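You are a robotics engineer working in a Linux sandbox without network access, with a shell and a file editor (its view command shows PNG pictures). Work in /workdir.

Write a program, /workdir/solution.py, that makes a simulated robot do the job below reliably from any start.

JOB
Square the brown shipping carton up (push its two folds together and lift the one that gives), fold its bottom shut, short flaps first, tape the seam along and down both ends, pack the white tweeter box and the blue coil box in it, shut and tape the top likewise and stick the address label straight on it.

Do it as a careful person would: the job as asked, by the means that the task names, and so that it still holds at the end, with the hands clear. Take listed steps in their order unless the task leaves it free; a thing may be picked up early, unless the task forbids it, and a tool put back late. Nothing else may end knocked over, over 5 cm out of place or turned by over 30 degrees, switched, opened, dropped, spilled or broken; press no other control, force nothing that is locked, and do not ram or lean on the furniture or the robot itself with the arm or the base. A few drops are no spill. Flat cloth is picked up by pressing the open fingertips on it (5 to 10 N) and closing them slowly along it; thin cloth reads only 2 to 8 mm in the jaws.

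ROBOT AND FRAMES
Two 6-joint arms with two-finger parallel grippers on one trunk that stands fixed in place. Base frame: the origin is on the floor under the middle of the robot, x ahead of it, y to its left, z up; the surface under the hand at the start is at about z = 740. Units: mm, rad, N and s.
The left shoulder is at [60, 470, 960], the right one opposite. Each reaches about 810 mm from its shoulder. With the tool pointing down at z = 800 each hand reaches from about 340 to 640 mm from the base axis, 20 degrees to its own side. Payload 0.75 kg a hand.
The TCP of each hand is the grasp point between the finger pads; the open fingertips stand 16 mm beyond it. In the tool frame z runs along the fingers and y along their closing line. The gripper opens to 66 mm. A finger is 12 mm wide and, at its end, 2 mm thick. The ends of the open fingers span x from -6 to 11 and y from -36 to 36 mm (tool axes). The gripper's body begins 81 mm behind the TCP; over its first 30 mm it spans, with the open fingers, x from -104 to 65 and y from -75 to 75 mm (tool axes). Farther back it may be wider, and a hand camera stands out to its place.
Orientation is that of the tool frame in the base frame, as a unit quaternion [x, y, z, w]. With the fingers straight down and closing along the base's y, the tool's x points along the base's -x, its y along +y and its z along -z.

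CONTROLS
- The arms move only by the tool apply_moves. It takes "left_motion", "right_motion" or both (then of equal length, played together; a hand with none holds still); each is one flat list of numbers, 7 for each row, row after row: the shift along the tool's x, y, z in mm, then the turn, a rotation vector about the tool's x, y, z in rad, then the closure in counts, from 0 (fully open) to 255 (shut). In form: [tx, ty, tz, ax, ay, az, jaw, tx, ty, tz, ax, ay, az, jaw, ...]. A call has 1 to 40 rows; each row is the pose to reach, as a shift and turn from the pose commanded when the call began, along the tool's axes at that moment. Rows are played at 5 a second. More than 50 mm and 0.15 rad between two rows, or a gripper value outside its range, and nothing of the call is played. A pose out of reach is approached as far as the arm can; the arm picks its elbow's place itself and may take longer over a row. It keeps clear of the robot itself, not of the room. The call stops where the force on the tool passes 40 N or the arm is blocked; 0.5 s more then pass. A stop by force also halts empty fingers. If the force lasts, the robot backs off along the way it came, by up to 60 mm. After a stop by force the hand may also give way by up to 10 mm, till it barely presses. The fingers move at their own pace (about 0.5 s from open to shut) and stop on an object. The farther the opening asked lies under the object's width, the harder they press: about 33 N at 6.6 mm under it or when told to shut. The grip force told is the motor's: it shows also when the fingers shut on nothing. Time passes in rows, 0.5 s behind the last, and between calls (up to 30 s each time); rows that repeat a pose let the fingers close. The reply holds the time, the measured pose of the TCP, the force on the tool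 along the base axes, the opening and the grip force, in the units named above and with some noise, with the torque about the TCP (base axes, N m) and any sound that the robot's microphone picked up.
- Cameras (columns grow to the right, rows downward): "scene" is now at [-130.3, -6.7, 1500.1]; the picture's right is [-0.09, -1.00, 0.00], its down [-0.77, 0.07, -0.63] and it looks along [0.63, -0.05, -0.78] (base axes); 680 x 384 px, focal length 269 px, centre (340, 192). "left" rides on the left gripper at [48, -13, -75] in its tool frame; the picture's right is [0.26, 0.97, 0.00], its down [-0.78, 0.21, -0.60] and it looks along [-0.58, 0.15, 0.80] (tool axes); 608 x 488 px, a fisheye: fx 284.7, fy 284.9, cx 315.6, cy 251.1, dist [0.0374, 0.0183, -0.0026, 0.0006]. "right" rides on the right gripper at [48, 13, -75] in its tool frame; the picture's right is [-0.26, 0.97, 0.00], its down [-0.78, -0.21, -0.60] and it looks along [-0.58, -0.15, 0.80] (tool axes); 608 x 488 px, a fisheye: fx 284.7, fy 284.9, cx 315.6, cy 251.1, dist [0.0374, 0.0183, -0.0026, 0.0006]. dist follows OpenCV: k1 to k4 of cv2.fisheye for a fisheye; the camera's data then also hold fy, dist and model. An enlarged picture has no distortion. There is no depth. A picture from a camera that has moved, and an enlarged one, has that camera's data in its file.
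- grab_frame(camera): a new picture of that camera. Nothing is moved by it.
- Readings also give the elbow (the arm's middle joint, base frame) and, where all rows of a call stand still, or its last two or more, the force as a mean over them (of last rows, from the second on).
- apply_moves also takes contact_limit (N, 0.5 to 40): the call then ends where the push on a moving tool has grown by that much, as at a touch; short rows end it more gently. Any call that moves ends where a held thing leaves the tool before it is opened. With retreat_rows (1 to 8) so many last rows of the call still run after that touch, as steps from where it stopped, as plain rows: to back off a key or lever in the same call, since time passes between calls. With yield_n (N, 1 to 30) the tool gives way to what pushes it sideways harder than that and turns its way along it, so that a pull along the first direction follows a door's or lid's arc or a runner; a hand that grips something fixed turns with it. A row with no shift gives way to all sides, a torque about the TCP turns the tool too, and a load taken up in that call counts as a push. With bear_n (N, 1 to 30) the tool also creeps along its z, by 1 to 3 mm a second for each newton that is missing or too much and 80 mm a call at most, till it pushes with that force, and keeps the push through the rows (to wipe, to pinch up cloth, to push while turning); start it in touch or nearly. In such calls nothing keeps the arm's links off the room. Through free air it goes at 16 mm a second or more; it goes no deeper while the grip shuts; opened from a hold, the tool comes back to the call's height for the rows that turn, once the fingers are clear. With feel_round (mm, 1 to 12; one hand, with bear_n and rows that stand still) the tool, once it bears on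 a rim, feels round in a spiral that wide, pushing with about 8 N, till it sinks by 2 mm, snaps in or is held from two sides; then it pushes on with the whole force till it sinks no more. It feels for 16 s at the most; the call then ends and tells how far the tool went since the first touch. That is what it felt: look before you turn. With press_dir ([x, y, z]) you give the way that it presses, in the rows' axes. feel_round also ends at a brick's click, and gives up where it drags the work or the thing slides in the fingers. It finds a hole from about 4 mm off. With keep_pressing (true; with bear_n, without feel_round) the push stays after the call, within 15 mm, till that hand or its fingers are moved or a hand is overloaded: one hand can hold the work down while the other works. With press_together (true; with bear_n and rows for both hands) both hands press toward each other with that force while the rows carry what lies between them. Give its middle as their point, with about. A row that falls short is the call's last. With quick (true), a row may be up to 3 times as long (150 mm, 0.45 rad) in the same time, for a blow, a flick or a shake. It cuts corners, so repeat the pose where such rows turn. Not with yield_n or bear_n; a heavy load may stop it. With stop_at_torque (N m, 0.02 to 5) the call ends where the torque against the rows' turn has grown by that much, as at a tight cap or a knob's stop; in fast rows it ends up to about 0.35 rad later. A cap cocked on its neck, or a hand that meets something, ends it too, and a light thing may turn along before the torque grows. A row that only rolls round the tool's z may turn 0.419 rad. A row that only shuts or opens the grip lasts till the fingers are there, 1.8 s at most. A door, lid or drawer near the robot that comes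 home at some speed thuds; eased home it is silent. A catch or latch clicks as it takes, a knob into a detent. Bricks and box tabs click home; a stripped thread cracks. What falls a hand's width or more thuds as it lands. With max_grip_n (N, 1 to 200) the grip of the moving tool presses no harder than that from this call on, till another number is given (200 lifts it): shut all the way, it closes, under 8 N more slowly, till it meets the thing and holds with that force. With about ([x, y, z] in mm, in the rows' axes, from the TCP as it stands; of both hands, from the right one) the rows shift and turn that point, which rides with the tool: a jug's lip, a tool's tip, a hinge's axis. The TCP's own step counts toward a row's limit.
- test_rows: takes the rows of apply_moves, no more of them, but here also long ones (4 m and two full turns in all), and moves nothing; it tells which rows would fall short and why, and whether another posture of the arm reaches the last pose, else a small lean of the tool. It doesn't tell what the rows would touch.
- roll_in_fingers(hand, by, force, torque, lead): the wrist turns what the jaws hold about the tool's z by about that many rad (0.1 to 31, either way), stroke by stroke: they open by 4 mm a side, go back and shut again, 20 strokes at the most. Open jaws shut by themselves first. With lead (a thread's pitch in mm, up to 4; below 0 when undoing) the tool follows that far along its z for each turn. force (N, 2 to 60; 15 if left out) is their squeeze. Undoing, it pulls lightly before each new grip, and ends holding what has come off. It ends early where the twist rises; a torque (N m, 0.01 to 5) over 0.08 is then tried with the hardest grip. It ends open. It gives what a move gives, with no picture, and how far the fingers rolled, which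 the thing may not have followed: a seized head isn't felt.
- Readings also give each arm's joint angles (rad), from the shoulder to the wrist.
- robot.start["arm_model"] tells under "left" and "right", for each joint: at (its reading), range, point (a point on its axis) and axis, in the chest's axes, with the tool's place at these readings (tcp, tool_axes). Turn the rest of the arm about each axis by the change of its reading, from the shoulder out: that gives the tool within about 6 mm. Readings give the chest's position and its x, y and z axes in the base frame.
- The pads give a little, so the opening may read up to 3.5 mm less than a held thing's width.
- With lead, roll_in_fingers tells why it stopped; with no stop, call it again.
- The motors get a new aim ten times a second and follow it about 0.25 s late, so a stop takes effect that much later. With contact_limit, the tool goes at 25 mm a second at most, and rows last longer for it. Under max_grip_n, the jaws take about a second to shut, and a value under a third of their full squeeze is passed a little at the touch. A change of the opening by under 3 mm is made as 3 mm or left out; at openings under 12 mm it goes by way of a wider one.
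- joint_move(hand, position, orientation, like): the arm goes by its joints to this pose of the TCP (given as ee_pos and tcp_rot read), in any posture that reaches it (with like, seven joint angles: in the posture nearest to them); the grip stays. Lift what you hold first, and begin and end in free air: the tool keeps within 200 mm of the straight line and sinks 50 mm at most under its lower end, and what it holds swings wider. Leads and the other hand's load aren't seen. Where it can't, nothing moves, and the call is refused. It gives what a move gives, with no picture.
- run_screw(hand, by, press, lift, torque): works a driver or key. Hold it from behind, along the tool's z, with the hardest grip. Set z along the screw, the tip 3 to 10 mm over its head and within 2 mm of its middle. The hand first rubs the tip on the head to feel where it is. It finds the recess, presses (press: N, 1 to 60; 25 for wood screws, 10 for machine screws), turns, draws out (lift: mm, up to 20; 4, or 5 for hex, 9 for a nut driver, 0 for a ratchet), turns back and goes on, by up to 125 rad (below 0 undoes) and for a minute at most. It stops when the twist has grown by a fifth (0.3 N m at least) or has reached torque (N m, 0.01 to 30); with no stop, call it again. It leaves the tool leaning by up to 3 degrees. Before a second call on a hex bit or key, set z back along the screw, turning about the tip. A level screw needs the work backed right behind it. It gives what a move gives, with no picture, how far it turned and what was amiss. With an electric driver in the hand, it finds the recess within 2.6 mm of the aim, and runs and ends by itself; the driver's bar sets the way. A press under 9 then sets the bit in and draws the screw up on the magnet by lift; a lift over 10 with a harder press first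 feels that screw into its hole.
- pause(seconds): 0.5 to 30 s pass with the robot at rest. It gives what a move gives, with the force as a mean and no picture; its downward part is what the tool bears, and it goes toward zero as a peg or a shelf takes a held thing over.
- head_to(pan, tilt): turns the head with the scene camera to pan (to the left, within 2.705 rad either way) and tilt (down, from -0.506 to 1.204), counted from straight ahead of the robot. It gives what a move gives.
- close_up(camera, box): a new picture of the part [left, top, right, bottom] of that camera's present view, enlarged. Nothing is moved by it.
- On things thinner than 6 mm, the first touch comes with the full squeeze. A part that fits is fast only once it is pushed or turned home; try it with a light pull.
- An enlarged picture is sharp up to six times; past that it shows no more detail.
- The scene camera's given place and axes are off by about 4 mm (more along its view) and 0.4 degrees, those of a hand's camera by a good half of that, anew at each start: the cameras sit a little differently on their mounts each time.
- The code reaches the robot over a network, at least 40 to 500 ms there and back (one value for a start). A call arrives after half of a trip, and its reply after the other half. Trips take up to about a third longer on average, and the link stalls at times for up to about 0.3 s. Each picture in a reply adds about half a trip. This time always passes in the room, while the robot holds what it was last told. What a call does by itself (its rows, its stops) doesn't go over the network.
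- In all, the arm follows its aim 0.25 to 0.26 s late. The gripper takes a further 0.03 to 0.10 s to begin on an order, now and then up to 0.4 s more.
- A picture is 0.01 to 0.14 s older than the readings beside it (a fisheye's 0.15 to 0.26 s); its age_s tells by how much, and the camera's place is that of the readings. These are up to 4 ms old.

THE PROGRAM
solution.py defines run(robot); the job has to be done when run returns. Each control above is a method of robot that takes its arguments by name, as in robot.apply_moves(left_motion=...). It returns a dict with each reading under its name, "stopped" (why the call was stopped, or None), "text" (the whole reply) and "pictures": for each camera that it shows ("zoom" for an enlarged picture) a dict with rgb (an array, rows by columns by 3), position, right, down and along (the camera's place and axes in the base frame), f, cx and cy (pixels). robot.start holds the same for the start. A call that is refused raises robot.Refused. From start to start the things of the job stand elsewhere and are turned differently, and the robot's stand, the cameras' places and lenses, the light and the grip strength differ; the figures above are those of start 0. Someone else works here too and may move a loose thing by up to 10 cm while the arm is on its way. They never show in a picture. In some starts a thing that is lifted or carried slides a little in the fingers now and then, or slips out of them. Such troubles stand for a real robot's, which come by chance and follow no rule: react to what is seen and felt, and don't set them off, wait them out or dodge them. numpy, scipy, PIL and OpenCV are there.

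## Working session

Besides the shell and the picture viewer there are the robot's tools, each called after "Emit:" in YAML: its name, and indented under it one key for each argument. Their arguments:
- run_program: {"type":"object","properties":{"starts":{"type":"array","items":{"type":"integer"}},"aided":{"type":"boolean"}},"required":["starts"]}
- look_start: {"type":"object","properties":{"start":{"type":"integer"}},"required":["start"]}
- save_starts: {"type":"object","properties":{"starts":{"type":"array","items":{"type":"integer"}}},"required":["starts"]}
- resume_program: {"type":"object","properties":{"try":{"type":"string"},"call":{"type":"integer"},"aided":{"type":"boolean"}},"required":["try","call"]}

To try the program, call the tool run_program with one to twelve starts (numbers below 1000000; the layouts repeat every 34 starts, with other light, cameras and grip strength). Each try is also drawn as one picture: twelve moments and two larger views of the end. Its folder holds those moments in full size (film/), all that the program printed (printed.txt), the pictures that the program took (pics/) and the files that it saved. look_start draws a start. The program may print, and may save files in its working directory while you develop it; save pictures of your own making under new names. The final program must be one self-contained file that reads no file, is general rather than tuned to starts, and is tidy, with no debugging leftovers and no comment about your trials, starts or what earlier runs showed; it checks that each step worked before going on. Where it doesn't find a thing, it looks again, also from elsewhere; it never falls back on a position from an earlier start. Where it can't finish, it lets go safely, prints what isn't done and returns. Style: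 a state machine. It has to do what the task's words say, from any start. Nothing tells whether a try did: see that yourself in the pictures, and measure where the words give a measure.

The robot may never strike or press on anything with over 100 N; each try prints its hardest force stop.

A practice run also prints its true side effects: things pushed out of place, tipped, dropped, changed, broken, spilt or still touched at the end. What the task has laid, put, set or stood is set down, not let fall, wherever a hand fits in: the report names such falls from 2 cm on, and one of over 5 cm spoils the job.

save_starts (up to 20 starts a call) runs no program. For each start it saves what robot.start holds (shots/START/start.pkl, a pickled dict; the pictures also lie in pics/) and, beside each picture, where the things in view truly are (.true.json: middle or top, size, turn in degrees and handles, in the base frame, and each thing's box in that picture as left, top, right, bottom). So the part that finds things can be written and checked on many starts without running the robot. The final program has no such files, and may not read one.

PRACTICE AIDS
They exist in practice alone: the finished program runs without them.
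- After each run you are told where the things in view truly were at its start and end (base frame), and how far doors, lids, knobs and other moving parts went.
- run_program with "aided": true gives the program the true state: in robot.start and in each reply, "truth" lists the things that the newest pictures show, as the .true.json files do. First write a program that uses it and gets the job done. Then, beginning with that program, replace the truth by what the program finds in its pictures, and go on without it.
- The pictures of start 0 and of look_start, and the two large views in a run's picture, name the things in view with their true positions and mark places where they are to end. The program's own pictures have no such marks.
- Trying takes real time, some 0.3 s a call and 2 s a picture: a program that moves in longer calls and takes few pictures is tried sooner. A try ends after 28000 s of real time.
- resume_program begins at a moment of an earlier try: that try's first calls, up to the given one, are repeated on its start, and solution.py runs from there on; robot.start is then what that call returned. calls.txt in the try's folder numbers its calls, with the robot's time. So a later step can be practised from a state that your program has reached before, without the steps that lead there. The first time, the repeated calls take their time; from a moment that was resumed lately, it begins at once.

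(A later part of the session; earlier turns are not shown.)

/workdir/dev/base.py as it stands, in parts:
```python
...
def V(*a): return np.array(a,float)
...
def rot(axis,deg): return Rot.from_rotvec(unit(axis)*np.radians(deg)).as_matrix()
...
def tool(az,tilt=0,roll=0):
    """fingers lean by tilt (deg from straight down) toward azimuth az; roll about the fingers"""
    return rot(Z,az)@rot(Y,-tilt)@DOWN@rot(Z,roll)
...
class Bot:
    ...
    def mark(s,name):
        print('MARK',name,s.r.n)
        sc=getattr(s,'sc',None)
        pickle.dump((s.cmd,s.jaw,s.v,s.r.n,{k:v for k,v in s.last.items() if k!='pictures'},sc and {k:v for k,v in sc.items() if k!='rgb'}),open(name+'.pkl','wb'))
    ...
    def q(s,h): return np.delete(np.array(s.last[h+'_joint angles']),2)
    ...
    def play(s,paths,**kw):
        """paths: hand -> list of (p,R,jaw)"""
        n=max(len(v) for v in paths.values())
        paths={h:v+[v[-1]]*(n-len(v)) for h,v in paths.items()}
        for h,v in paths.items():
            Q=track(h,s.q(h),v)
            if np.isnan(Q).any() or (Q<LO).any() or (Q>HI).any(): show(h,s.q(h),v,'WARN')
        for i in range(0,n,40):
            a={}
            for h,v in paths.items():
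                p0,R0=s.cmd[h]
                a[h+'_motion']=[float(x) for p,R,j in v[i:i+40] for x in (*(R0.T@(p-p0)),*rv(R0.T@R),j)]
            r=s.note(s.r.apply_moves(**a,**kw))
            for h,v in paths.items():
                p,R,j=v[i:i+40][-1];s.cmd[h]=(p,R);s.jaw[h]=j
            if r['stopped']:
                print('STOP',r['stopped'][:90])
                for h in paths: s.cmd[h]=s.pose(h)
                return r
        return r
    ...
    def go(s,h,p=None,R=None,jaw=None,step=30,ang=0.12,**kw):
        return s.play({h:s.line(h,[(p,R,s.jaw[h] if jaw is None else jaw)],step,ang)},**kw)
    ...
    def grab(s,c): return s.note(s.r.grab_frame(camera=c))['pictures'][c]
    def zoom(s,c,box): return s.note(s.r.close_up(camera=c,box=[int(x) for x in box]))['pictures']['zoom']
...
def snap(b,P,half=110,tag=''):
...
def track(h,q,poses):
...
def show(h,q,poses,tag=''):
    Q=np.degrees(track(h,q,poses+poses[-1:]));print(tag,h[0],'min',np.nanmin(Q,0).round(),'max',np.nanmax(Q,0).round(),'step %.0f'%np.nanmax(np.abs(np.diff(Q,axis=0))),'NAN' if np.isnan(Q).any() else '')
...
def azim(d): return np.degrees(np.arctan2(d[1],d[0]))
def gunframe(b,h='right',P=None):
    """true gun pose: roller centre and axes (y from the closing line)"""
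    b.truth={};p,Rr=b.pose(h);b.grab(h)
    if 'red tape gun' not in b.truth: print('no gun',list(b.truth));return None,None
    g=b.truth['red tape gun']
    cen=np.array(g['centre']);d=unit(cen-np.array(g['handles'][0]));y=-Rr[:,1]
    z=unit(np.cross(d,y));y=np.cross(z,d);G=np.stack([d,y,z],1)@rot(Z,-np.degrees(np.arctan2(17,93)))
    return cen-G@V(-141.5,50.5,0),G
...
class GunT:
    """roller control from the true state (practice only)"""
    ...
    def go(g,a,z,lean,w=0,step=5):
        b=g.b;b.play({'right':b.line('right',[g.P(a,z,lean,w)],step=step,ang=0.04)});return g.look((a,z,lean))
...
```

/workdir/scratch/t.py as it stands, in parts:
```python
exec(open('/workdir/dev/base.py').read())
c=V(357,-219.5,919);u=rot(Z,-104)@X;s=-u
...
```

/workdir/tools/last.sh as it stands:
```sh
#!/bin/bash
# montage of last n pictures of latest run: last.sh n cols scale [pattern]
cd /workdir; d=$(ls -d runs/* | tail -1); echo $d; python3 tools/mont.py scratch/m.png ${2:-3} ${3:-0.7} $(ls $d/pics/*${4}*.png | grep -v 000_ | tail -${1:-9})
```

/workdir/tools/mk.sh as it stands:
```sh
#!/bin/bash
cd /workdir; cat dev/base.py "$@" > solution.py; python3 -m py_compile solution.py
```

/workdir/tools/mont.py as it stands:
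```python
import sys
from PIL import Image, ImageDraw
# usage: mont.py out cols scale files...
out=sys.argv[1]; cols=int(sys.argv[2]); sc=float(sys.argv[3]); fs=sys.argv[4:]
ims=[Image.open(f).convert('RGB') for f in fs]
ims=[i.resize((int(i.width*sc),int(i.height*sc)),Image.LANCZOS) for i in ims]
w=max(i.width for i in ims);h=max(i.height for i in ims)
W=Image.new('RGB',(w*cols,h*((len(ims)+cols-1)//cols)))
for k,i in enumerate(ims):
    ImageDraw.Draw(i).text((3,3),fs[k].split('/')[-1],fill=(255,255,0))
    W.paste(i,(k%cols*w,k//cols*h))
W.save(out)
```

View /workdir/runs/043_start27/pics/246_zoom.png

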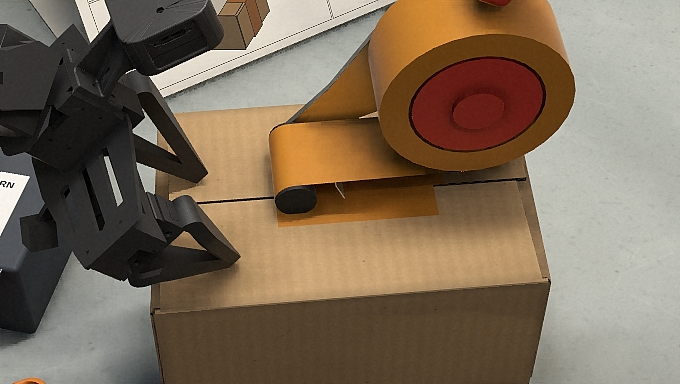

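View /workdir/runs/043_start27/film.png

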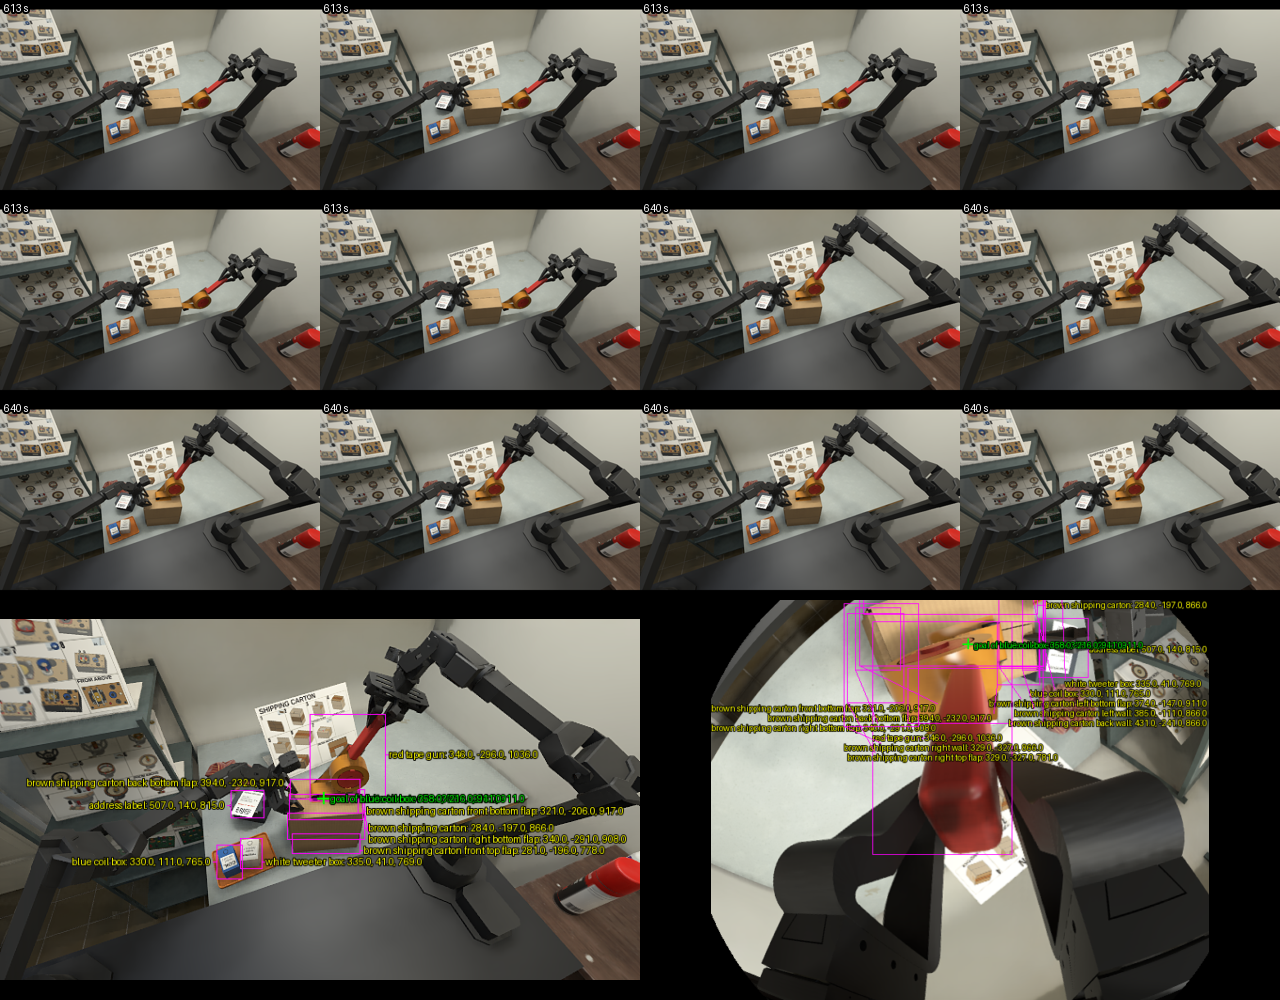

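```bash
cd /workdir; cat > dev/e27.py <<'E'
def run(robot):
    b=Bot(robot,'041_start27/pre');L,R='left','right'
    c=V(357,-219.5,919);u=rot(Z,-104)@X;s=-u
    g=GunT(b,c,s,b.v['T']);b.go(R,b.cmd[R][0]-s*20+Z*10)
    def cal():
        O,G=gunframe(b);pc,Rc=b.cmd[R];g.T=[Rc.T@(O-pc),Rc.T@G]
    cal();g.go(-150,50,-30,step=15);cal();g.go(-20,50,-20,step=15);cal();g.go(-20,30,-20);cal()
    g.go(-20,4,-20);g.go(10,4,-20);g.go(30,4,-20);snap(b,c,70)
    g.go(30,70,-20);snap(b,c,70)
    g.go(-20,70,-20);g.go(-20,4,-20);g.go(-60,4,-20);g.go(-90,4,-20);g.go(-90,70,-20);snap(b,c,70)
    b.go(L,b.cmd[L][0]+Z*60+s*60,step=8);snap(b,c,70)
    b.v['T']=g.T;b.mark('part')
E
tools/mk.sh dev/e27.py
```

```text
(no output)
```

Emit:
resume_program:
  try: "041_start27"
  call: 177
  aided: true

```text
start 27: the program ran to its end; ended at 652 s after 34 calls; force stops 0; side effects: ship gun is still touched; picture: runs/044_start27/film.png
truly, at the start (base frame, mm): brown shipping carton middle [383.0, -249.0, 742.0], turned -73.0 degrees; white tweeter box middle [339.0, 22.0, 769.0], turned 93.0 degrees; brown shipping carton inside top [340.0, -262.0, 818.0], turned -73.0 degrees; blue coil box middle [330.0, 111.0, 765.0], turned 97.0 degrees; address label middle [507.0, 14.0, 815.0], turned -123.0 degrees; orange parts tray middle [335.0, 66.0, 746.0], turned 95.0 degrees; label feeder middle [529.0, -1.0, 777.0], turned -123.0 degrees; brown shipping carton back wall middle [427.0, -392.0, 751.0], turned to 178.0 degrees (shut 90.0, open 0.0); brown shipping carton back top flap middle [512.0, -365.0, 751.0], turned to 0.0 degrees (shut 90.0, open 0.0); brown shipping carton back bottom flap middle [343.0, -418.0, 751.0], turned to 0.0 degrees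 (shut 90.0, open 0.0); brown shipping carton left top flap middle [453.0, -190.0, 748.0], turned to 0.0 degrees (shut 90.0, open 0.0); brown shipping carton left wall middle [372.0, -215.0, 748.0], turned to 2.0 degrees (shut 90.0, open 0.0); brown shipping carton front top flap middle [467.0, -222.0, 742.0], turned to 0.0 degrees (shut 90.0, open 0.0); brown shipping carton front bottom flap middle [298.0, -275.0, 742.0], turned to 0.0 degrees (shut 90.0, open 0.0); red tape gun middle [460.0, -595.0, 769.0], turned 10.0 degrees; brown shipping carton left bottom flap middle [291.0, -241.0, 748.0], turned to 0.0 degrees (shut 90.0, open 0.0)
truly, at the end (base frame, mm): brown shipping carton middle [279.0, -198.0, 866.0], turned -104.0 degrees; white tweeter box middle [335.0, 41.0, 769.0], turned 77.0 degrees; brown shipping carton inside top [354.0, -217.0, 911.0], turned -104.0 degrees; blue coil box middle [330.0, 111.0, 765.0], turned 97.0 degrees; address label middle [507.0, 14.0, 815.0], turned -123.0 degrees; brown shipping carton left bottom flap middle [369.0, -148.0, 912.0], turned to 92.5 degrees (shut 90.0, open 0.0); brown shipping carton left wall middle [380.0, -111.0, 866.0], turned to 87.4 degrees (shut 90.0, open 0.0); red tape gun middle [309.0, -400.0, 1107.0], turned 75.0 degrees; brown shipping carton front bottom flap middle [316.0, -207.0, 917.0], turned to 90.4 degrees (shut 90.0, open 0.0); brown shipping carton back bottom flap middle [389.0, -232.0, 917.0], turned to 90.2 degrees (shut 90.0, open 0.0); brown shipping carton left top flap middle [380.0, -111.0, 782.0], turned to -0.0 degrees (shut 90.0, open 0.0); brown shipping carton back wall middle [426.0, -242.0, 866.0], turned to 92.6 degrees (shut 90.0, open 0.0); brown shipping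 carton right bottom flap middle [336.0, -292.0, 909.0], turned to 97.0 degrees (shut 90.0, open 0.0); label feeder middle [529.0, -1.0, 777.0], turned -123.0 degrees; brown shipping carton front top flap middle [279.0, -198.0, 778.0], turned to -0.3 degrees (shut 90.0, open 0.0); orange parts tray middle [335.0, 67.0, 746.0], turned 95.0 degrees
truly, parts that move: brown shipping carton back wall turns from 90 (shut) to 0 (open) degrees: 178 at the start, 92.6 to 178 on the way, 92.6 at the end; brown shipping carton back top flap turns from 90 (shut) to 0 (open) degrees: 0 at the start, 0 to 0 on the way, 0 at the end; brown shipping carton back bottom flap turns from 90 (shut) to 0 (open) degrees: 0 at the start, 0 to 90.3 on the way, 90.2 at the end; brown shipping carton left top flap turns from 90 (shut) to 0 (open) degrees: 0 at the start, 0 to 0 on the way, -0 at the end; brown shipping carton left wall turns from 90 (shut) to 0 (open) degrees: 2 at the start, 2 to 87.4 on the way, 87.4 at the end; brown shipping carton front top flap turns from 90 (shut) to 0 (open) degrees: 0 at the start, -3.9 to 0 on the way, -0.3 at the end; brown shipping carton front bottom flap turns from 90 (shut) to 0 (open) degrees: 0 at the start, 0 to 90.4 on the way, 90.4 at the end; brown shipping carton left bottom flap turns from 90 (shut) to 0 (open) degrees: 0 at the start, 0 to 92.5 on the way, 92.5 at the end
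(-150, 50, -30) rol [-149.  -12.   49.] ln -31 sd -0 in [ 47.  19. 268.] [90, 89] [358.0, -216.0, 911.0] 
(-20, 50, -20) rol [-12.  -7.  56.] ln -20 sd -3 in [ 38.  30. 268.] [90, 89] [358.0, -216.0, 911.0] 
(-20, 30, -20) rol [-18.  -2.  30.] ln -20 sd 1 in [ 41.  30. 270.] [90, 89] [358.0, -216.0, 911.0] 
(-20, 4, -20) rol [-14.   1.  11.] ln -21 sd 0 in [ 42.  30. 268.] [90, 90] [358.0, -216.0, 911.0] 
(10, 4, -20) rol [15.  4. 11.] ln -22 sd -0 in [ 41.  32. 268.] [90, 90] [358.0, -216.0, 911.0] 
(30, 4, -20) rol [33.  4. 10.] ln -21 sd -0 in [ 39.  32. 269.] [90, 90] [358.0, -216.0, 911.0] 
SNAP  bb=90 fb=90 ft=-4 lb=92 lw=87 rb=98 rw=87 th=87 C ([283, -197, 866], -104, 90) I [358, -216, 911]
(30, 70, -20) rol [35. -0. 72.] ln -21 sd -0 in [ 40.  36. 268.] [90, 90] [358.0, -216.0, 911.0] 
SNAP  bb=90 fb=90 ft=-4 lb=92 lw=87 rb=98 rw=87 th=87 C ([283, -197, 866], -104, 90) I [358, -216, 911]
(-20, 70, -20) rol [-15.  -4.  69.] ln -20 sd -0 in [ 40.  32. 268.] [90, 90] [358.0, -216.0, 911.0] 
(-20, 4, -20) rol [-14.  -0.  11.] ln -21 sd -0 in [ 40.  30. 268.] [90, 90] [358.0, -216.0, 911.0] 
(-60, 4, -20) rol [-51.   1.  11.] ln -22 sd 0 in [ 43.  29. 268.] [90, 90] [358.0, -216.0, 911.0] 
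(-90, 4, -20) rol [-83.  -2.  11.] ln -22 sd -0 in [ 42.  28. 269.] [90, 90] [358.0, -216.0, 911.0] 
(-90, 70, -20) rol [-89.   5.  73.] ln -21 sd 0 in [ 42.  30. 268.] [90, 90] [358.0, -216.0, 911.0] 
SNAP  bb=90 fb=90 ft=-4 lb=92 lw=87 rb=98 rw=87 th=87 C ([284, -197, 866], -104, 90) I [358, -216, 911]
SNAP  bb=90 fb=90 lb=92 lw=87 rb=97 th=87 C ([279, -198, 866], -104, 90) I [354, -217, 911]
MARK part 211
```

```bash
cd /workdir; tools/last.sh 4 2 1 zoom
```

```text
runs/044_start27
```

View /workdir/scratch/m.png

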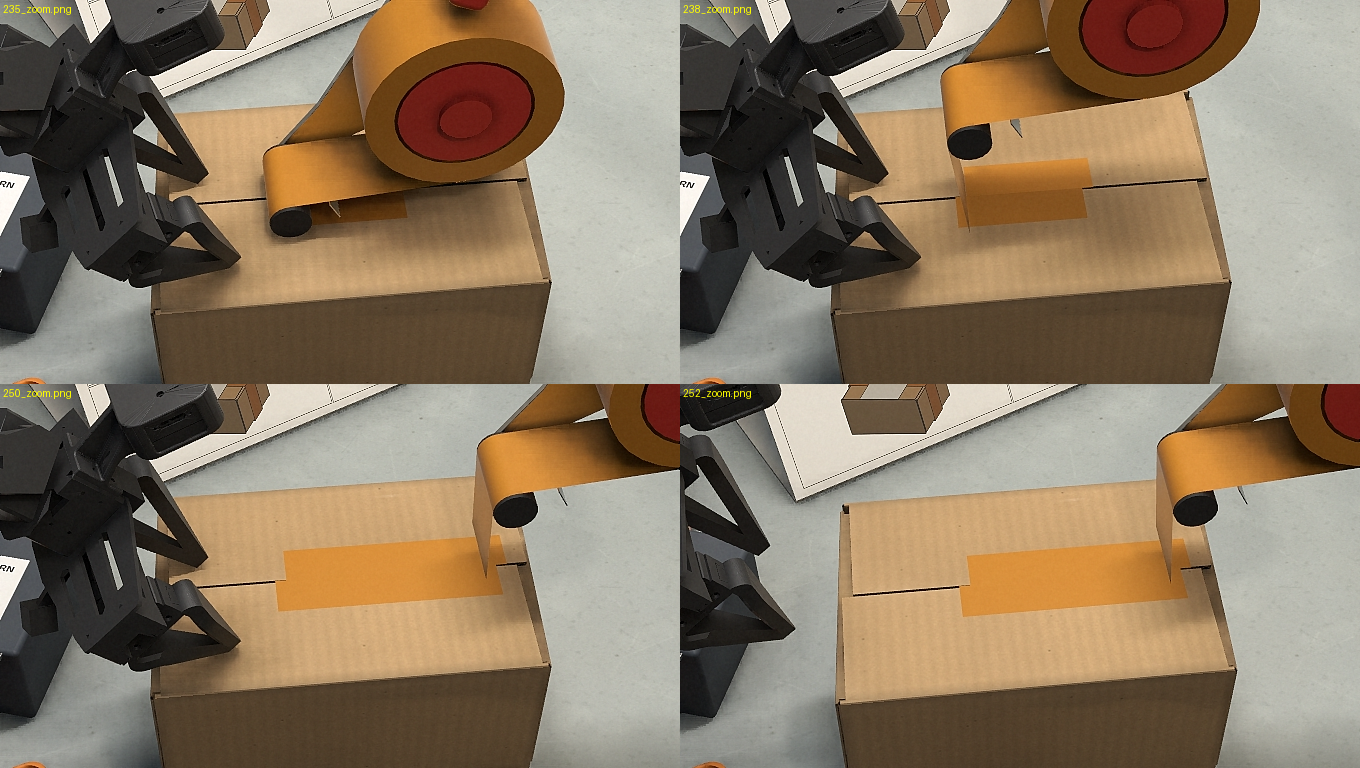

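```bash
cd /workdir
cat > dev/e28.py <<'E'
def run(robot):
    b=Bot(robot,'044_start27/part');L,R='left','right'
    c=V(353,-220,919);u=rot(Z,-104)@X;s=-u
    g=GunT(b,c,s,b.v['T'])
    b.go(L,b.cmd[L][0]+Z*60+s*160,step=20)
    def cal():
        O,G=gunframe(b);pc,Rc=b.cmd[R];g.T=[Rc.T@(O-pc),Rc.T@G]
    cal();g.go(-90,110,-30,step=10);snap(b,c,90)
    g.go(0,70,-30,step=10);g.go(60,30,-35,step=10);snap(b,c,90)
    cal();g.go(90,22,-40);snap(b,c,90)
    g.go(120,22,-45);snap(b,c,90)
    g.go(150,22,-50);snap(b,c,90)
    g.go(150,80,-50);snap(b,c,90)
E
tools/mk.sh dev/e28.py
```

```text
(no output)
```

Emit:
resume_program:
  try: "044_start27"
  call: 211
  aided: true

```text
start 27: the program ran to its end; ended at 672 s after 23 calls; force stops 0; side effects: ship gun is still touched; picture: runs/045_start27/film.png
truly, at the start (base frame, mm): brown shipping carton middle [383.0, -249.0, 742.0], turned -73.0 degrees; white tweeter box middle [339.0, 22.0, 769.0], turned 93.0 degrees; brown shipping carton inside top [340.0, -262.0, 818.0], turned -73.0 degrees; blue coil box middle [330.0, 111.0, 765.0], turned 97.0 degrees; address label middle [507.0, 14.0, 815.0], turned -123.0 degrees; orange parts tray middle [335.0, 66.0, 746.0], turned 95.0 degrees; label feeder middle [529.0, -1.0, 777.0], turned -123.0 degrees; brown shipping carton back wall middle [427.0, -392.0, 751.0], turned to 178.0 degrees (shut 90.0, open 0.0); brown shipping carton back top flap middle [512.0, -365.0, 751.0], turned to 0.0 degrees (shut 90.0, open 0.0); brown shipping carton back bottom flap middle [343.0, -418.0, 751.0], turned to 0.0 degrees (shut 90.0, open 0.0); brown shipping carton left top flap middle [453.0, -190.0, 748.0], turned to 0.0 degrees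 (shut 90.0, open 0.0); brown shipping carton left wall middle [372.0, -215.0, 748.0], turned to 2.0 degrees (shut 90.0, open 0.0); brown shipping carton front top flap middle [467.0, -222.0, 742.0], turned to 0.0 degrees (shut 90.0, open 0.0); brown shipping carton front bottom flap middle [298.0, -275.0, 742.0], turned to 0.0 degrees (shut 90.0, open 0.0); red tape gun middle [460.0, -595.0, 769.0], turned 10.0 degrees; brown shipping carton left bottom flap middle [291.0, -241.0, 748.0], turned to 0.0 degrees (shut 90.0, open 0.0)
truly, at the end (base frame, mm): brown shipping carton middle [278.0, -198.0, 866.0], turned -104.0 degrees; white tweeter box middle [335.0, 41.0, 769.0], turned 77.0 degrees; brown shipping carton inside top [352.0, -216.0, 911.0], turned -104.0 degrees; blue coil box middle [330.0, 111.0, 765.0], turned 97.0 degrees; address label middle [507.0, 14.0, 815.0], turned -123.0 degrees; red tape gun middle [349.0, -214.0, 1049.0], turned 75.0 degrees; brown shipping carton right bottom flap middle [335.0, -292.0, 909.0], turned to 97.0 degrees (shut 90.0, open 0.0); brown shipping carton back bottom flap middle [388.0, -232.0, 917.0], turned to 90.2 degrees (shut 90.0, open 0.0); brown shipping carton front bottom flap middle [315.0, -207.0, 917.0], turned to 90.4 degrees (shut 90.0, open 0.0); brown shipping carton left wall middle [378.0, -111.0, 866.0], turned to 87.4 degrees (shut 90.0, open 0.0); brown shipping carton left bottom flap middle [368.0, -148.0, 912.0], turned to 92.5 degrees (shut 90.0, open 0.0); label feeder middle [529.0, -1.0, 777.0], turned -123.0 degrees; brown shipping carton right wall middle [324.0, -328.0, 866.0], turned to 87.4 degrees (shut 90.0, open 0.0); orange parts tray middle [335.0, 67.0, 746.0], turned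 95.0 degrees; brown shipping carton back wall middle [425.0, -241.0, 866.0], turned to 92.6 degrees (shut 90.0, open 0.0); brown shipping carton left top flap middle [378.0, -111.0, 782.0], turned to -0.0 degrees (shut 90.0, open 0.0)
truly, parts that move: brown shipping carton back wall turns from 90 (shut) to 0 (open) degrees: 178 at the start, 92.6 to 178 on the way, 92.6 at the end; brown shipping carton back top flap turns from 90 (shut) to 0 (open) degrees: 0 at the start, 0 to 0 on the way, 0 at the end; brown shipping carton back bottom flap turns from 90 (shut) to 0 (open) degrees: 0 at the start, 0 to 90.3 on the way, 90.2 at the end; brown shipping carton left top flap turns from 90 (shut) to 0 (open) degrees: 0 at the start, 0 to 0 on the way, -0 at the end; brown shipping carton left wall turns from 90 (shut) to 0 (open) degrees: 2 at the start, 2 to 87.4 on the way, 87.4 at the end; brown shipping carton front top flap turns from 90 (shut) to 0 (open) degrees: 0 at the start, -3.9 to 0 on the way, -0.3 at the end; brown shipping carton front bottom flap turns from 90 (shut) to 0 (open) degrees: 0 at the start, 0 to 90.4 on the way, 90.4 at the end; brown shipping carton left bottom flap turns from 90 (shut) to 0 (open) degrees: 0 at the start, 0 to 92.5 on the way, 92.5 at the end
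(-90, 110, -30) rol [-94.   0. 106.] ln -29 sd 0 in [ 42.  27. 269.] [90, 90] [354.0, -217.0, 911.0] 
SNAP  bb=90 fb=90 lb=92 lw=87 rb=97 th=87 C ([279, -198, 866], -104, 90) I [354, -217, 911]
(0, 70, -30) rol [-2. -2. 65.] ln -30 sd 1 in [ 41.  30. 269.] [90, 90] [354.0, -217.0, 911.0] 
(60, 30, -35) rol [53. -4. 19.] ln -33 sd 1 in [ 40.  29. 269.] [90, 90] [354.0, -217.0, 911.0] 
SNAP  bb=90 fb=90 lb=92 lw=87 rb=97 rw=87 th=87 C ([279, -198, 866], -104, 90) I [354, -217, 911]
(90, 22, -40) rol [88.  2. 21.] ln -40 sd 0 in [ 41.  28. 270.] [90, 90] [354.0, -217.0, 911.0] 
SNAP  bb=90 fb=90 lb=92 lw=87 rb=97 rw=87 th=87 C ([279, -198, 866], -104, 90) I [354, -217, 911]
(120, 22, -45) rol [116.   5.  20.] ln -44 sd 0 in [ 45.  27. 270.] [90, 90] [354.0, -217.0, 911.0] 
SNAP  bb=90 fb=90 lb=92 lw=87 rb=97 rw=87 th=87 C ([279, -198, 866], -104, 90) I [354, -217, 911]
(150, 22, -50) rol [148.   1.  34.] ln -51 sd -0 in [ 44.  26. 270.] [90, 90] [354.0, -217.0, 911.0] 
SNAP  bb=90 fb=90 lb=92 lw=87 rb=97 rw=87 th=87 C ([279, -198, 866], -104, 90) I [354, -217, 911]
(150, 80, -50) rol [145.   5.  76.] ln -49 sd -0 in [ 44.  25. 270.] [90, 90] [352.0, -216.0, 911.0] 
SNAP  bb=90 fb=90 lb=92 lw=87 rb=97 rw=87 th=87 C ([278, -198, 866], -104, 90) I [352, -216, 911]
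```

```bash
cd /workdir; tools/last.sh 6 2 0.9 zoom
```

```text
runs/045_start27
```

View /workdir/scratch/m.png

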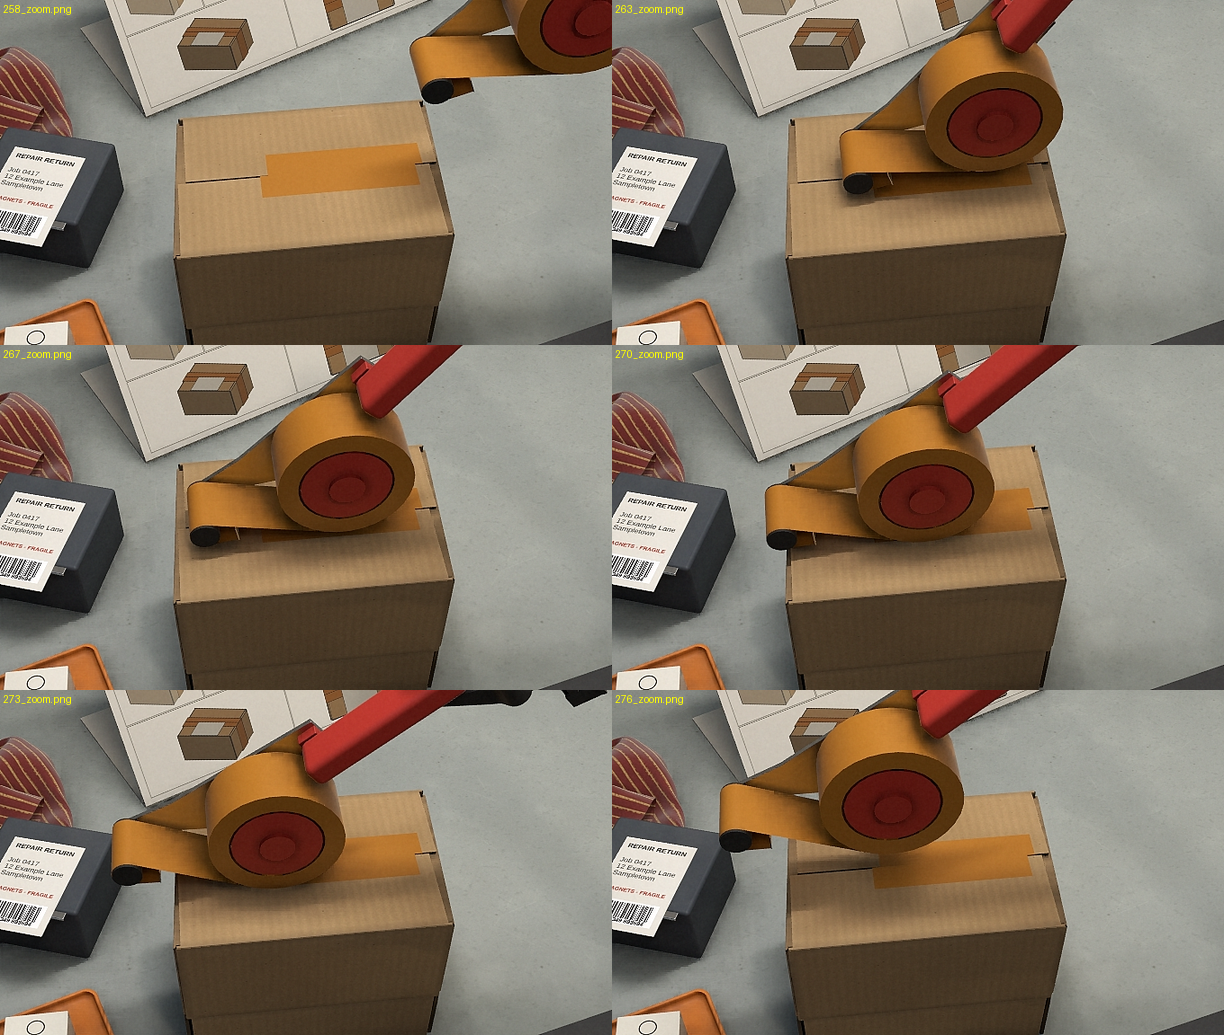

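```bash
cd /workdir; python3 -c "
import cv2,numpy as np
fs=[('258',(420,30)),('263',(230,130)),('267',(190,140)),('270',(150,140)),('273',(100,130)),('276',(100,90))]
o=[]
for f,(x,y) in fs:
    im=cv2.imread('runs/045_start27/pics/%s_zoom.png'%f)[y:y+120,x:x+200]
    o.append(cv2.resize(im,None,fx=2.3,fy=2.3,interpolation=cv2.INTER_CUBIC))
cv2.imwrite('scratch/m.png',np.vstack([np.hstack(o[:3]),np.hstack(o[3:])]))"; ls shots/0/pics; ls scratch
```

```text
000_left.json
000_left.png
000_left.true.json
000_right.json
000_right.png
000_right.true.json
000_scene.json
000_scene.png
000_scene.true.json
m.png
t.py
```

View /workdir/scratch/m.png

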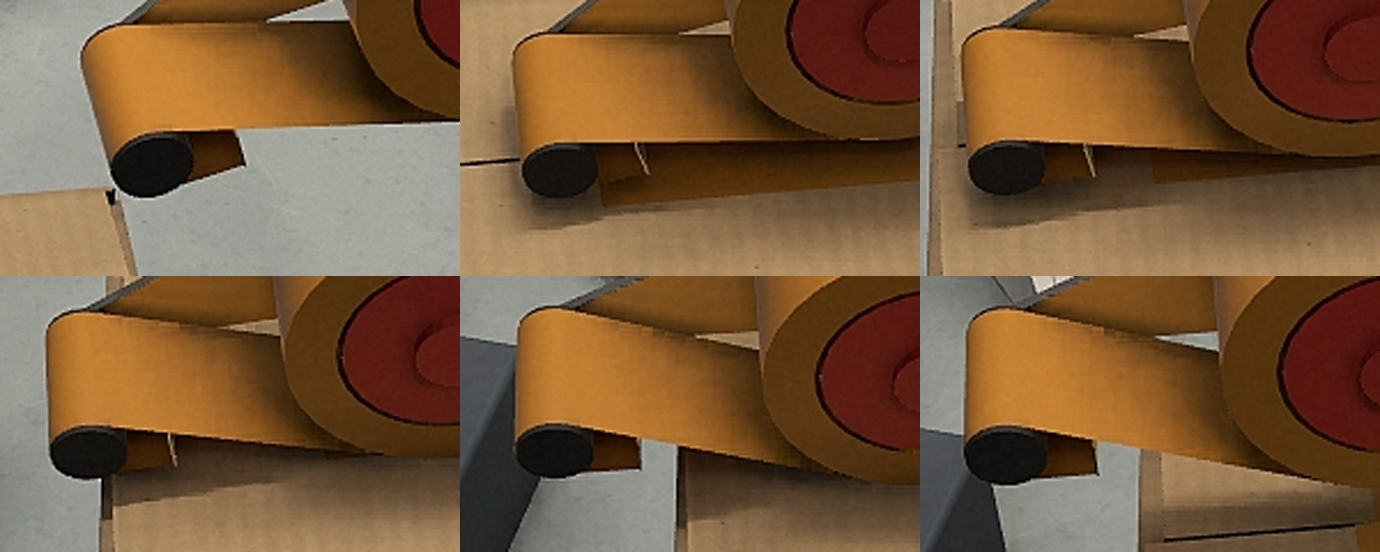

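```bash
cd /workdir
cat > dev/e29.py <<'E'
def run(robot):
    b=Bot(robot,'044_start27/part');L,R='left','right'
    c=V(353,-220,919);u=rot(Z,-104)@X;s=-u
    g=GunT(b,c,s,b.v['T'])
    pl=c+s*330+Z*30;Rl=tool(azim(u),100,0)
    b.go(L,b.cmd[L][0]+Z*60+s*160,step=20);b.go(L,pl,Rl)
    def cal():
        O,G=gunframe(b);pc,Rc=b.cmd[R];g.T=[Rc.T@(O-pc),Rc.T@G]
    cal();g.go(-90,90,-30,step=10);g.go(-90,100,-30,step=10);g.go(-90,40,0,step=10)
    p,Rr=b.cmd[R];print(np.degrees(b.q(R)))
    for sg in (1,-1):
        path=[(p,rot(Z,sg*a)@Rr,255) for a in range(6,181,6)]
        Q=track(R,b.q(R),path)
        if (np.abs(Q[:,5])<3.0).all(): break
    b.play({R:path});print(np.degrees(b.q(R)))
    g=GunT(b,c,-s,g.T);cal();g.go(-50,40,10,step=10);cal();g.go(-140,30,10,step=10);cal();g.go(-145,-45,0,step=10);cal();g.go(-140,-45,0)
    b.v['T']=g.T;b.mark('flip')
    for a,z in ((-128,-45),(-122,-45),(-116,-45),(-114,-25),(-110,-10),(-140,-10)):
        g.go(a,z,0);b.grab(L)
    g.go(-140,40,10);g.go(-60,50,20);b.grab(L);snap(b,c,90)
E
tools/mk.sh dev/e29.py
```

```text
(no output)
```

Emit:
resume_program:
  try: "044_start27"
  call: 211
  aided: true

```text
start 27: the program ran to its end; ended at 693 s after 47 calls; force stops 0; side effects: ship gun is still touched; picture: runs/046_start27/film.png
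truly, at the start (base frame, mm): brown shipping carton middle [383.0, -249.0, 742.0], turned -73.0 degrees; white tweeter box middle [339.0, 22.0, 769.0], turned 93.0 degrees; brown shipping carton inside top [340.0, -262.0, 818.0], turned -73.0 degrees; blue coil box middle [330.0, 111.0, 765.0], turned 97.0 degrees; address label middle [507.0, 14.0, 815.0], turned -123.0 degrees; orange parts tray middle [335.0, 66.0, 746.0], turned 95.0 degrees; label feeder middle [529.0, -1.0, 777.0], turned -123.0 degrees; brown shipping carton back wall middle [427.0, -392.0, 751.0], turned to 178.0 degrees (shut 90.0, open 0.0); brown shipping carton back top flap middle [512.0, -365.0, 751.0], turned to 0.0 degrees (shut 90.0, open 0.0); brown shipping carton back bottom flap middle [343.0, -418.0, 751.0], turned to 0.0 degrees (shut 90.0, open 0.0); brown shipping carton left top flap middle [453.0, -190.0, 748.0], turned to 0.0 degrees (shut 90.0, open 0.0); brown shipping carton left wall middle [372.0, -215.0, 748.0], turned to 2.0 degrees (shut 90.0, open 0.0); brown shipping carton front top flap middle [467.0, -222.0, 742.0], turned to 0.0 degrees (shut 90.0, open 0.0); brown shipping carton front bottom flap middle [298.0, -275.0, 742.0], turned to 0.0 degrees (shut 90.0, open 0.0); red tape gun middle [460.0, -595.0, 769.0], turned 10.0 degrees; brown shipping carton left bottom flap middle [291.0, -241.0, 748.0], turned to 0.0 degrees (shut 90.0, open 0.0)
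truly, at the end (base frame, mm): brown shipping carton middle [485.0, -244.0, 895.0], turned -114.0 degrees; white tweeter box middle [335.0, 41.0, 769.0], turned 77.0 degrees; blue coil box middle [330.0, 111.0, 765.0], turned 97.0 degrees; address label middle [507.0, 14.0, 815.0], turned -123.0 degrees; red tape gun middle [553.0, -263.0, 1012.0], turned 4.0 degrees; orange parts tray middle [335.0, 67.0, 746.0], turned 95.0 degrees; label feeder middle [529.0, -1.0, 777.0], turned -123.0 degrees; brown shipping carton left top flap middle [453.0, -110.0, 818.0], turned to -0.0 degrees (shut 90.0, open 0.0); brown shipping carton front top flap middle [404.0, -207.0, 895.0], turned to -0.2 degrees (shut 90.0, open 0.0); brown shipping carton front bottom flap middle [531.0, -265.0, 857.0], turned to 90.3 degrees (shut 90.0, open 0.0); brown shipping carton left wall middle [530.0, -145.0, 818.0], turned to 87.4 degrees (shut 90.0, open 0.0); brown shipping carton left bottom flap middle [556.0, -198.0, 820.0], turned to 92.5 degrees (shut 90.0, open 0.0); brown shipping carton right wall middle [438.0, -349.0, 818.0], turned to 87.4 degrees (shut 90.0, open 0.0); brown shipping carton right top flap middle [361.0, -314.0, 819.0], turned to 0.0 degrees (shut 90.0, open 0.0); brown shipping carton back bottom flap middle [529.0, -271.0, 780.0], turned to 90.2 degrees (shut 90.0, open 0.0); red grille cloth middle [736.0, 57.0, 761.0], its own corners [[753.0, 146.0, 741.0], [817.0, 49.0, 741.0], [637.0, 3.0, 741.0], [668.0, 51.0, 777.0]], 23% lying open
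truly, parts that move: brown shipping carton back wall turns from 90 (shut) to 0 (open) degrees: 178 at the start, 92.6 to 178 on the way, 92.6 at the end; brown shipping carton back top flap turns from 90 (shut) to 0 (open) degrees: 0 at the start, 0 to 0 on the way, 0 at the end; brown shipping carton back bottom flap turns from 90 (shut) to 0 (open) degrees: 0 at the start, 0 to 90.2 on the way, 90.2 at the end; brown shipping carton left top flap turns from 90 (shut) to 0 (open) degrees: 0 at the start, 0 to 0 on the way, -0 at the end; brown shipping carton left wall turns from 90 (shut) to 0 (open) degrees: 2 at the start, 2 to 87.4 on the way, 87.4 at the end; brown shipping carton front top flap turns from 90 (shut) to 0 (open) degrees: 0 at the start, -0.3 to 0 on the way, -0.2 at the end; brown shipping carton front bottom flap turns from 90 (shut) to 0 (open) degrees: 0 at the start, 0 to 90.4 on the way, 90.3 at the end; brown shipping carton left bottom flap turns from 90 (shut) to 0 (open) degrees: 0 at the start, 0 to 92.5 on the way, 92.5 at the end
139.] max [ 29.   5.  64.  10. 133.  34.] step 6 
[ 20.6  -0.1  56.9  10.1 125.3 -91.4]
WARN r min [  24.    5.   16.    6.  133. -154.] max [  35.   25.   48.   11.  141. -140.] step 7 NAN
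(-50, 40, 10) rol [135.  18.  35.] ln -2 sd 2 in [ 55.  33. 266.] [90, 90] [354.0, -217.0, 911.0] 
solution.py:163: RuntimeWarning: All-NaN slice encountered
  Q=np.degrees(track(h,q,poses+poses[-1:]));print(tag,h[0],'min',np.nanmin(Q,0).round(),'max',np.nanmax(Q,0).round(),'step %.0f'%np.nanmax(np.abs(np.diff(Q,axis=0))),'NAN' if np.isnan(Q).any() else '')
WARN r min [nan nan nan nan nan nan] max [nan nan nan nan nan nan] step nan NAN
(-140, 30, 10) rol [116.  52.  29.] ln -1 sd 3 in [ 54.  33. 266.] [90, 90] [354.0, -217.0, 911.0] 
WARN r min [nan nan nan nan nan nan] max [nan nan nan nan nan nan] step nan NAN
(-145, -45, 0) rol [ 32. 221. -39.] ln 5 sd 13 in [109.  30. 249.] [90] [530.0, -266.0, 819.0] 
WARN r min [nan nan nan nan nan nan] max [nan nan nan nan nan nan] step nan NAN
(-140, -45, 0) rol [ 26. 228. -39.] ln 6 sd 13 in [108.  34. 251.] [90] [528.0, -265.0, 819.0] 
MARK flip 234
WARN r min [nan nan nan nan nan nan] max [nan nan nan nan nan nan] step nan NAN
(-128, -45, 0) rol [ 18. 223. -37.] ln 6 sd 13 in [108.  31. 248.] [90] [528.0, -265.0, 819.0] 
WARN r min [nan nan nan nan nan nan] max [nan nan nan nan nan nan] step nan NAN
(-122, -45, 0) rol [ 12. 221. -36.] ln 6 sd 13 in [108.  31. 248.] [90] [528.0, -265.0, 819.0] 
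WARN r min [nan nan nan nan nan nan] max [nan nan nan nan nan nan] step nan NAN
(-116, -45, 0) rol [  8. 215. -38.] ln 6 sd 13 in [106.  32. 249.] [90] [525.0, -262.0, 820.0] 
WARN r min [nan nan nan nan nan nan] max [nan nan nan nan nan nan] step nan NAN
(-114, -25, 0) rol [  8. 215. -38.] ln 6 sd 13 in [106.  32. 249.] [90] [525.0, -262.0, 820.0] 
WARN r min [nan nan nan nan nan nan] max [nan nan nan nan nan nan] step nan NAN
(-110, -10, 0) rol [  7. 217. -37.] ln 6 sd 13 in [108.  31. 248.] [90]  
WARN r min [nan nan nan nan nan nan] max [nan nan nan nan nan nan] step nan NAN
(-140, -10, 0) rol [ 24. 242. -41.] ln 7 sd 14 in [117.  17. 229.] [90]  
WARN r min [nan nan nan nan nan nan] max [nan nan nan nan nan nan] step nan NAN
(-140, 40, 10) rol [ 36. 228. -43.] ln 5 sd 13 in [106.  39. 255.] [90]  
WARN r min [nan nan nan nan nan nan] max [nan nan nan nan nan nan] step nan NAN
(-60, 50, 20) rol [ 29. 227. -51.] ln 5 sd 12 in [107.  34. 250.] [90, 90]  
SNAP  bb=90 fb=90 lb=92 lw=87 rb=96 rw=87 C ([485, -244, 895], -114, 180) I None
```

```bash
cd /workdir; tools/last.sh 4 2 0.9 left
```

```text
runs/046_start27
```

View /workdir/scratch/m.png

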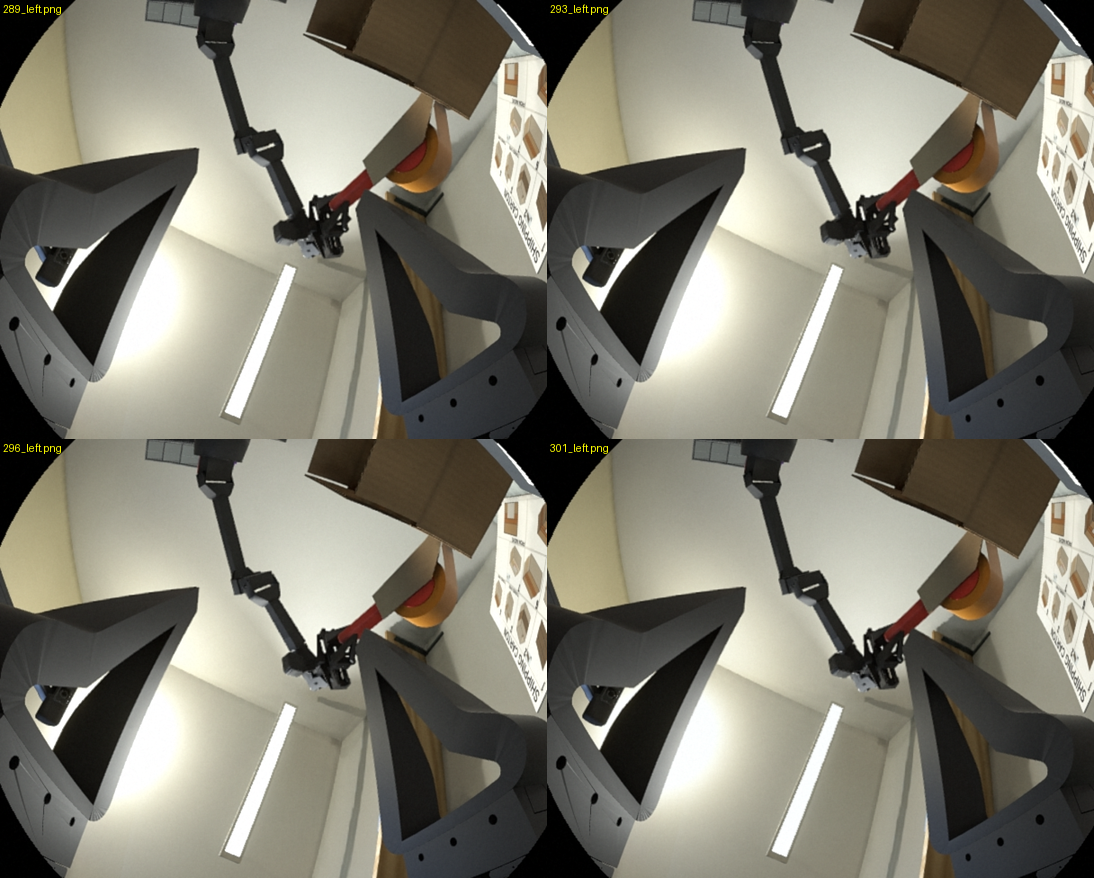

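```bash
cd /workdir
python3 - <<'E'
s=open('/workdir/dev/base.py').read()
s=s.replace("show(h,s.q(h),v,'WARN')","show(h,s.q(h),v,'WARN');raise SystemExit")
open('/workdir/dev/base.py','w').write(s)
E
cat > dev/e30.py <<'E'
def run(robot):
    b=Bot(robot,'044_start27/part');L,R='left','right'
    c=V(353,-220,919);u=rot(Z,-104)@X;s=-u
    g=GunT(b,c,s,b.v['T'])
    def cal():
        O,G=gunframe(b);pc,Rc=b.cmd[R];g.T=[Rc.T@(O-pc),Rc.T@G]
    cal();g.go(-160,70,-30,step=10);g.go(-160,-45,-30,step=10);cal();g.go(-140,-45,-30);cal()
    for a,z in ((-128,-45),(-120,-45),(-112,-45),(-108,-25),(-104,-10),(-140,-10)):
        g.go(a,z,-30)
    g.go(-260,-40,-15,w=40,step=15);b.zoom(R,[150,0,608,368])
E
tools/mk.sh dev/e30.py
```

```text
(no output)
```

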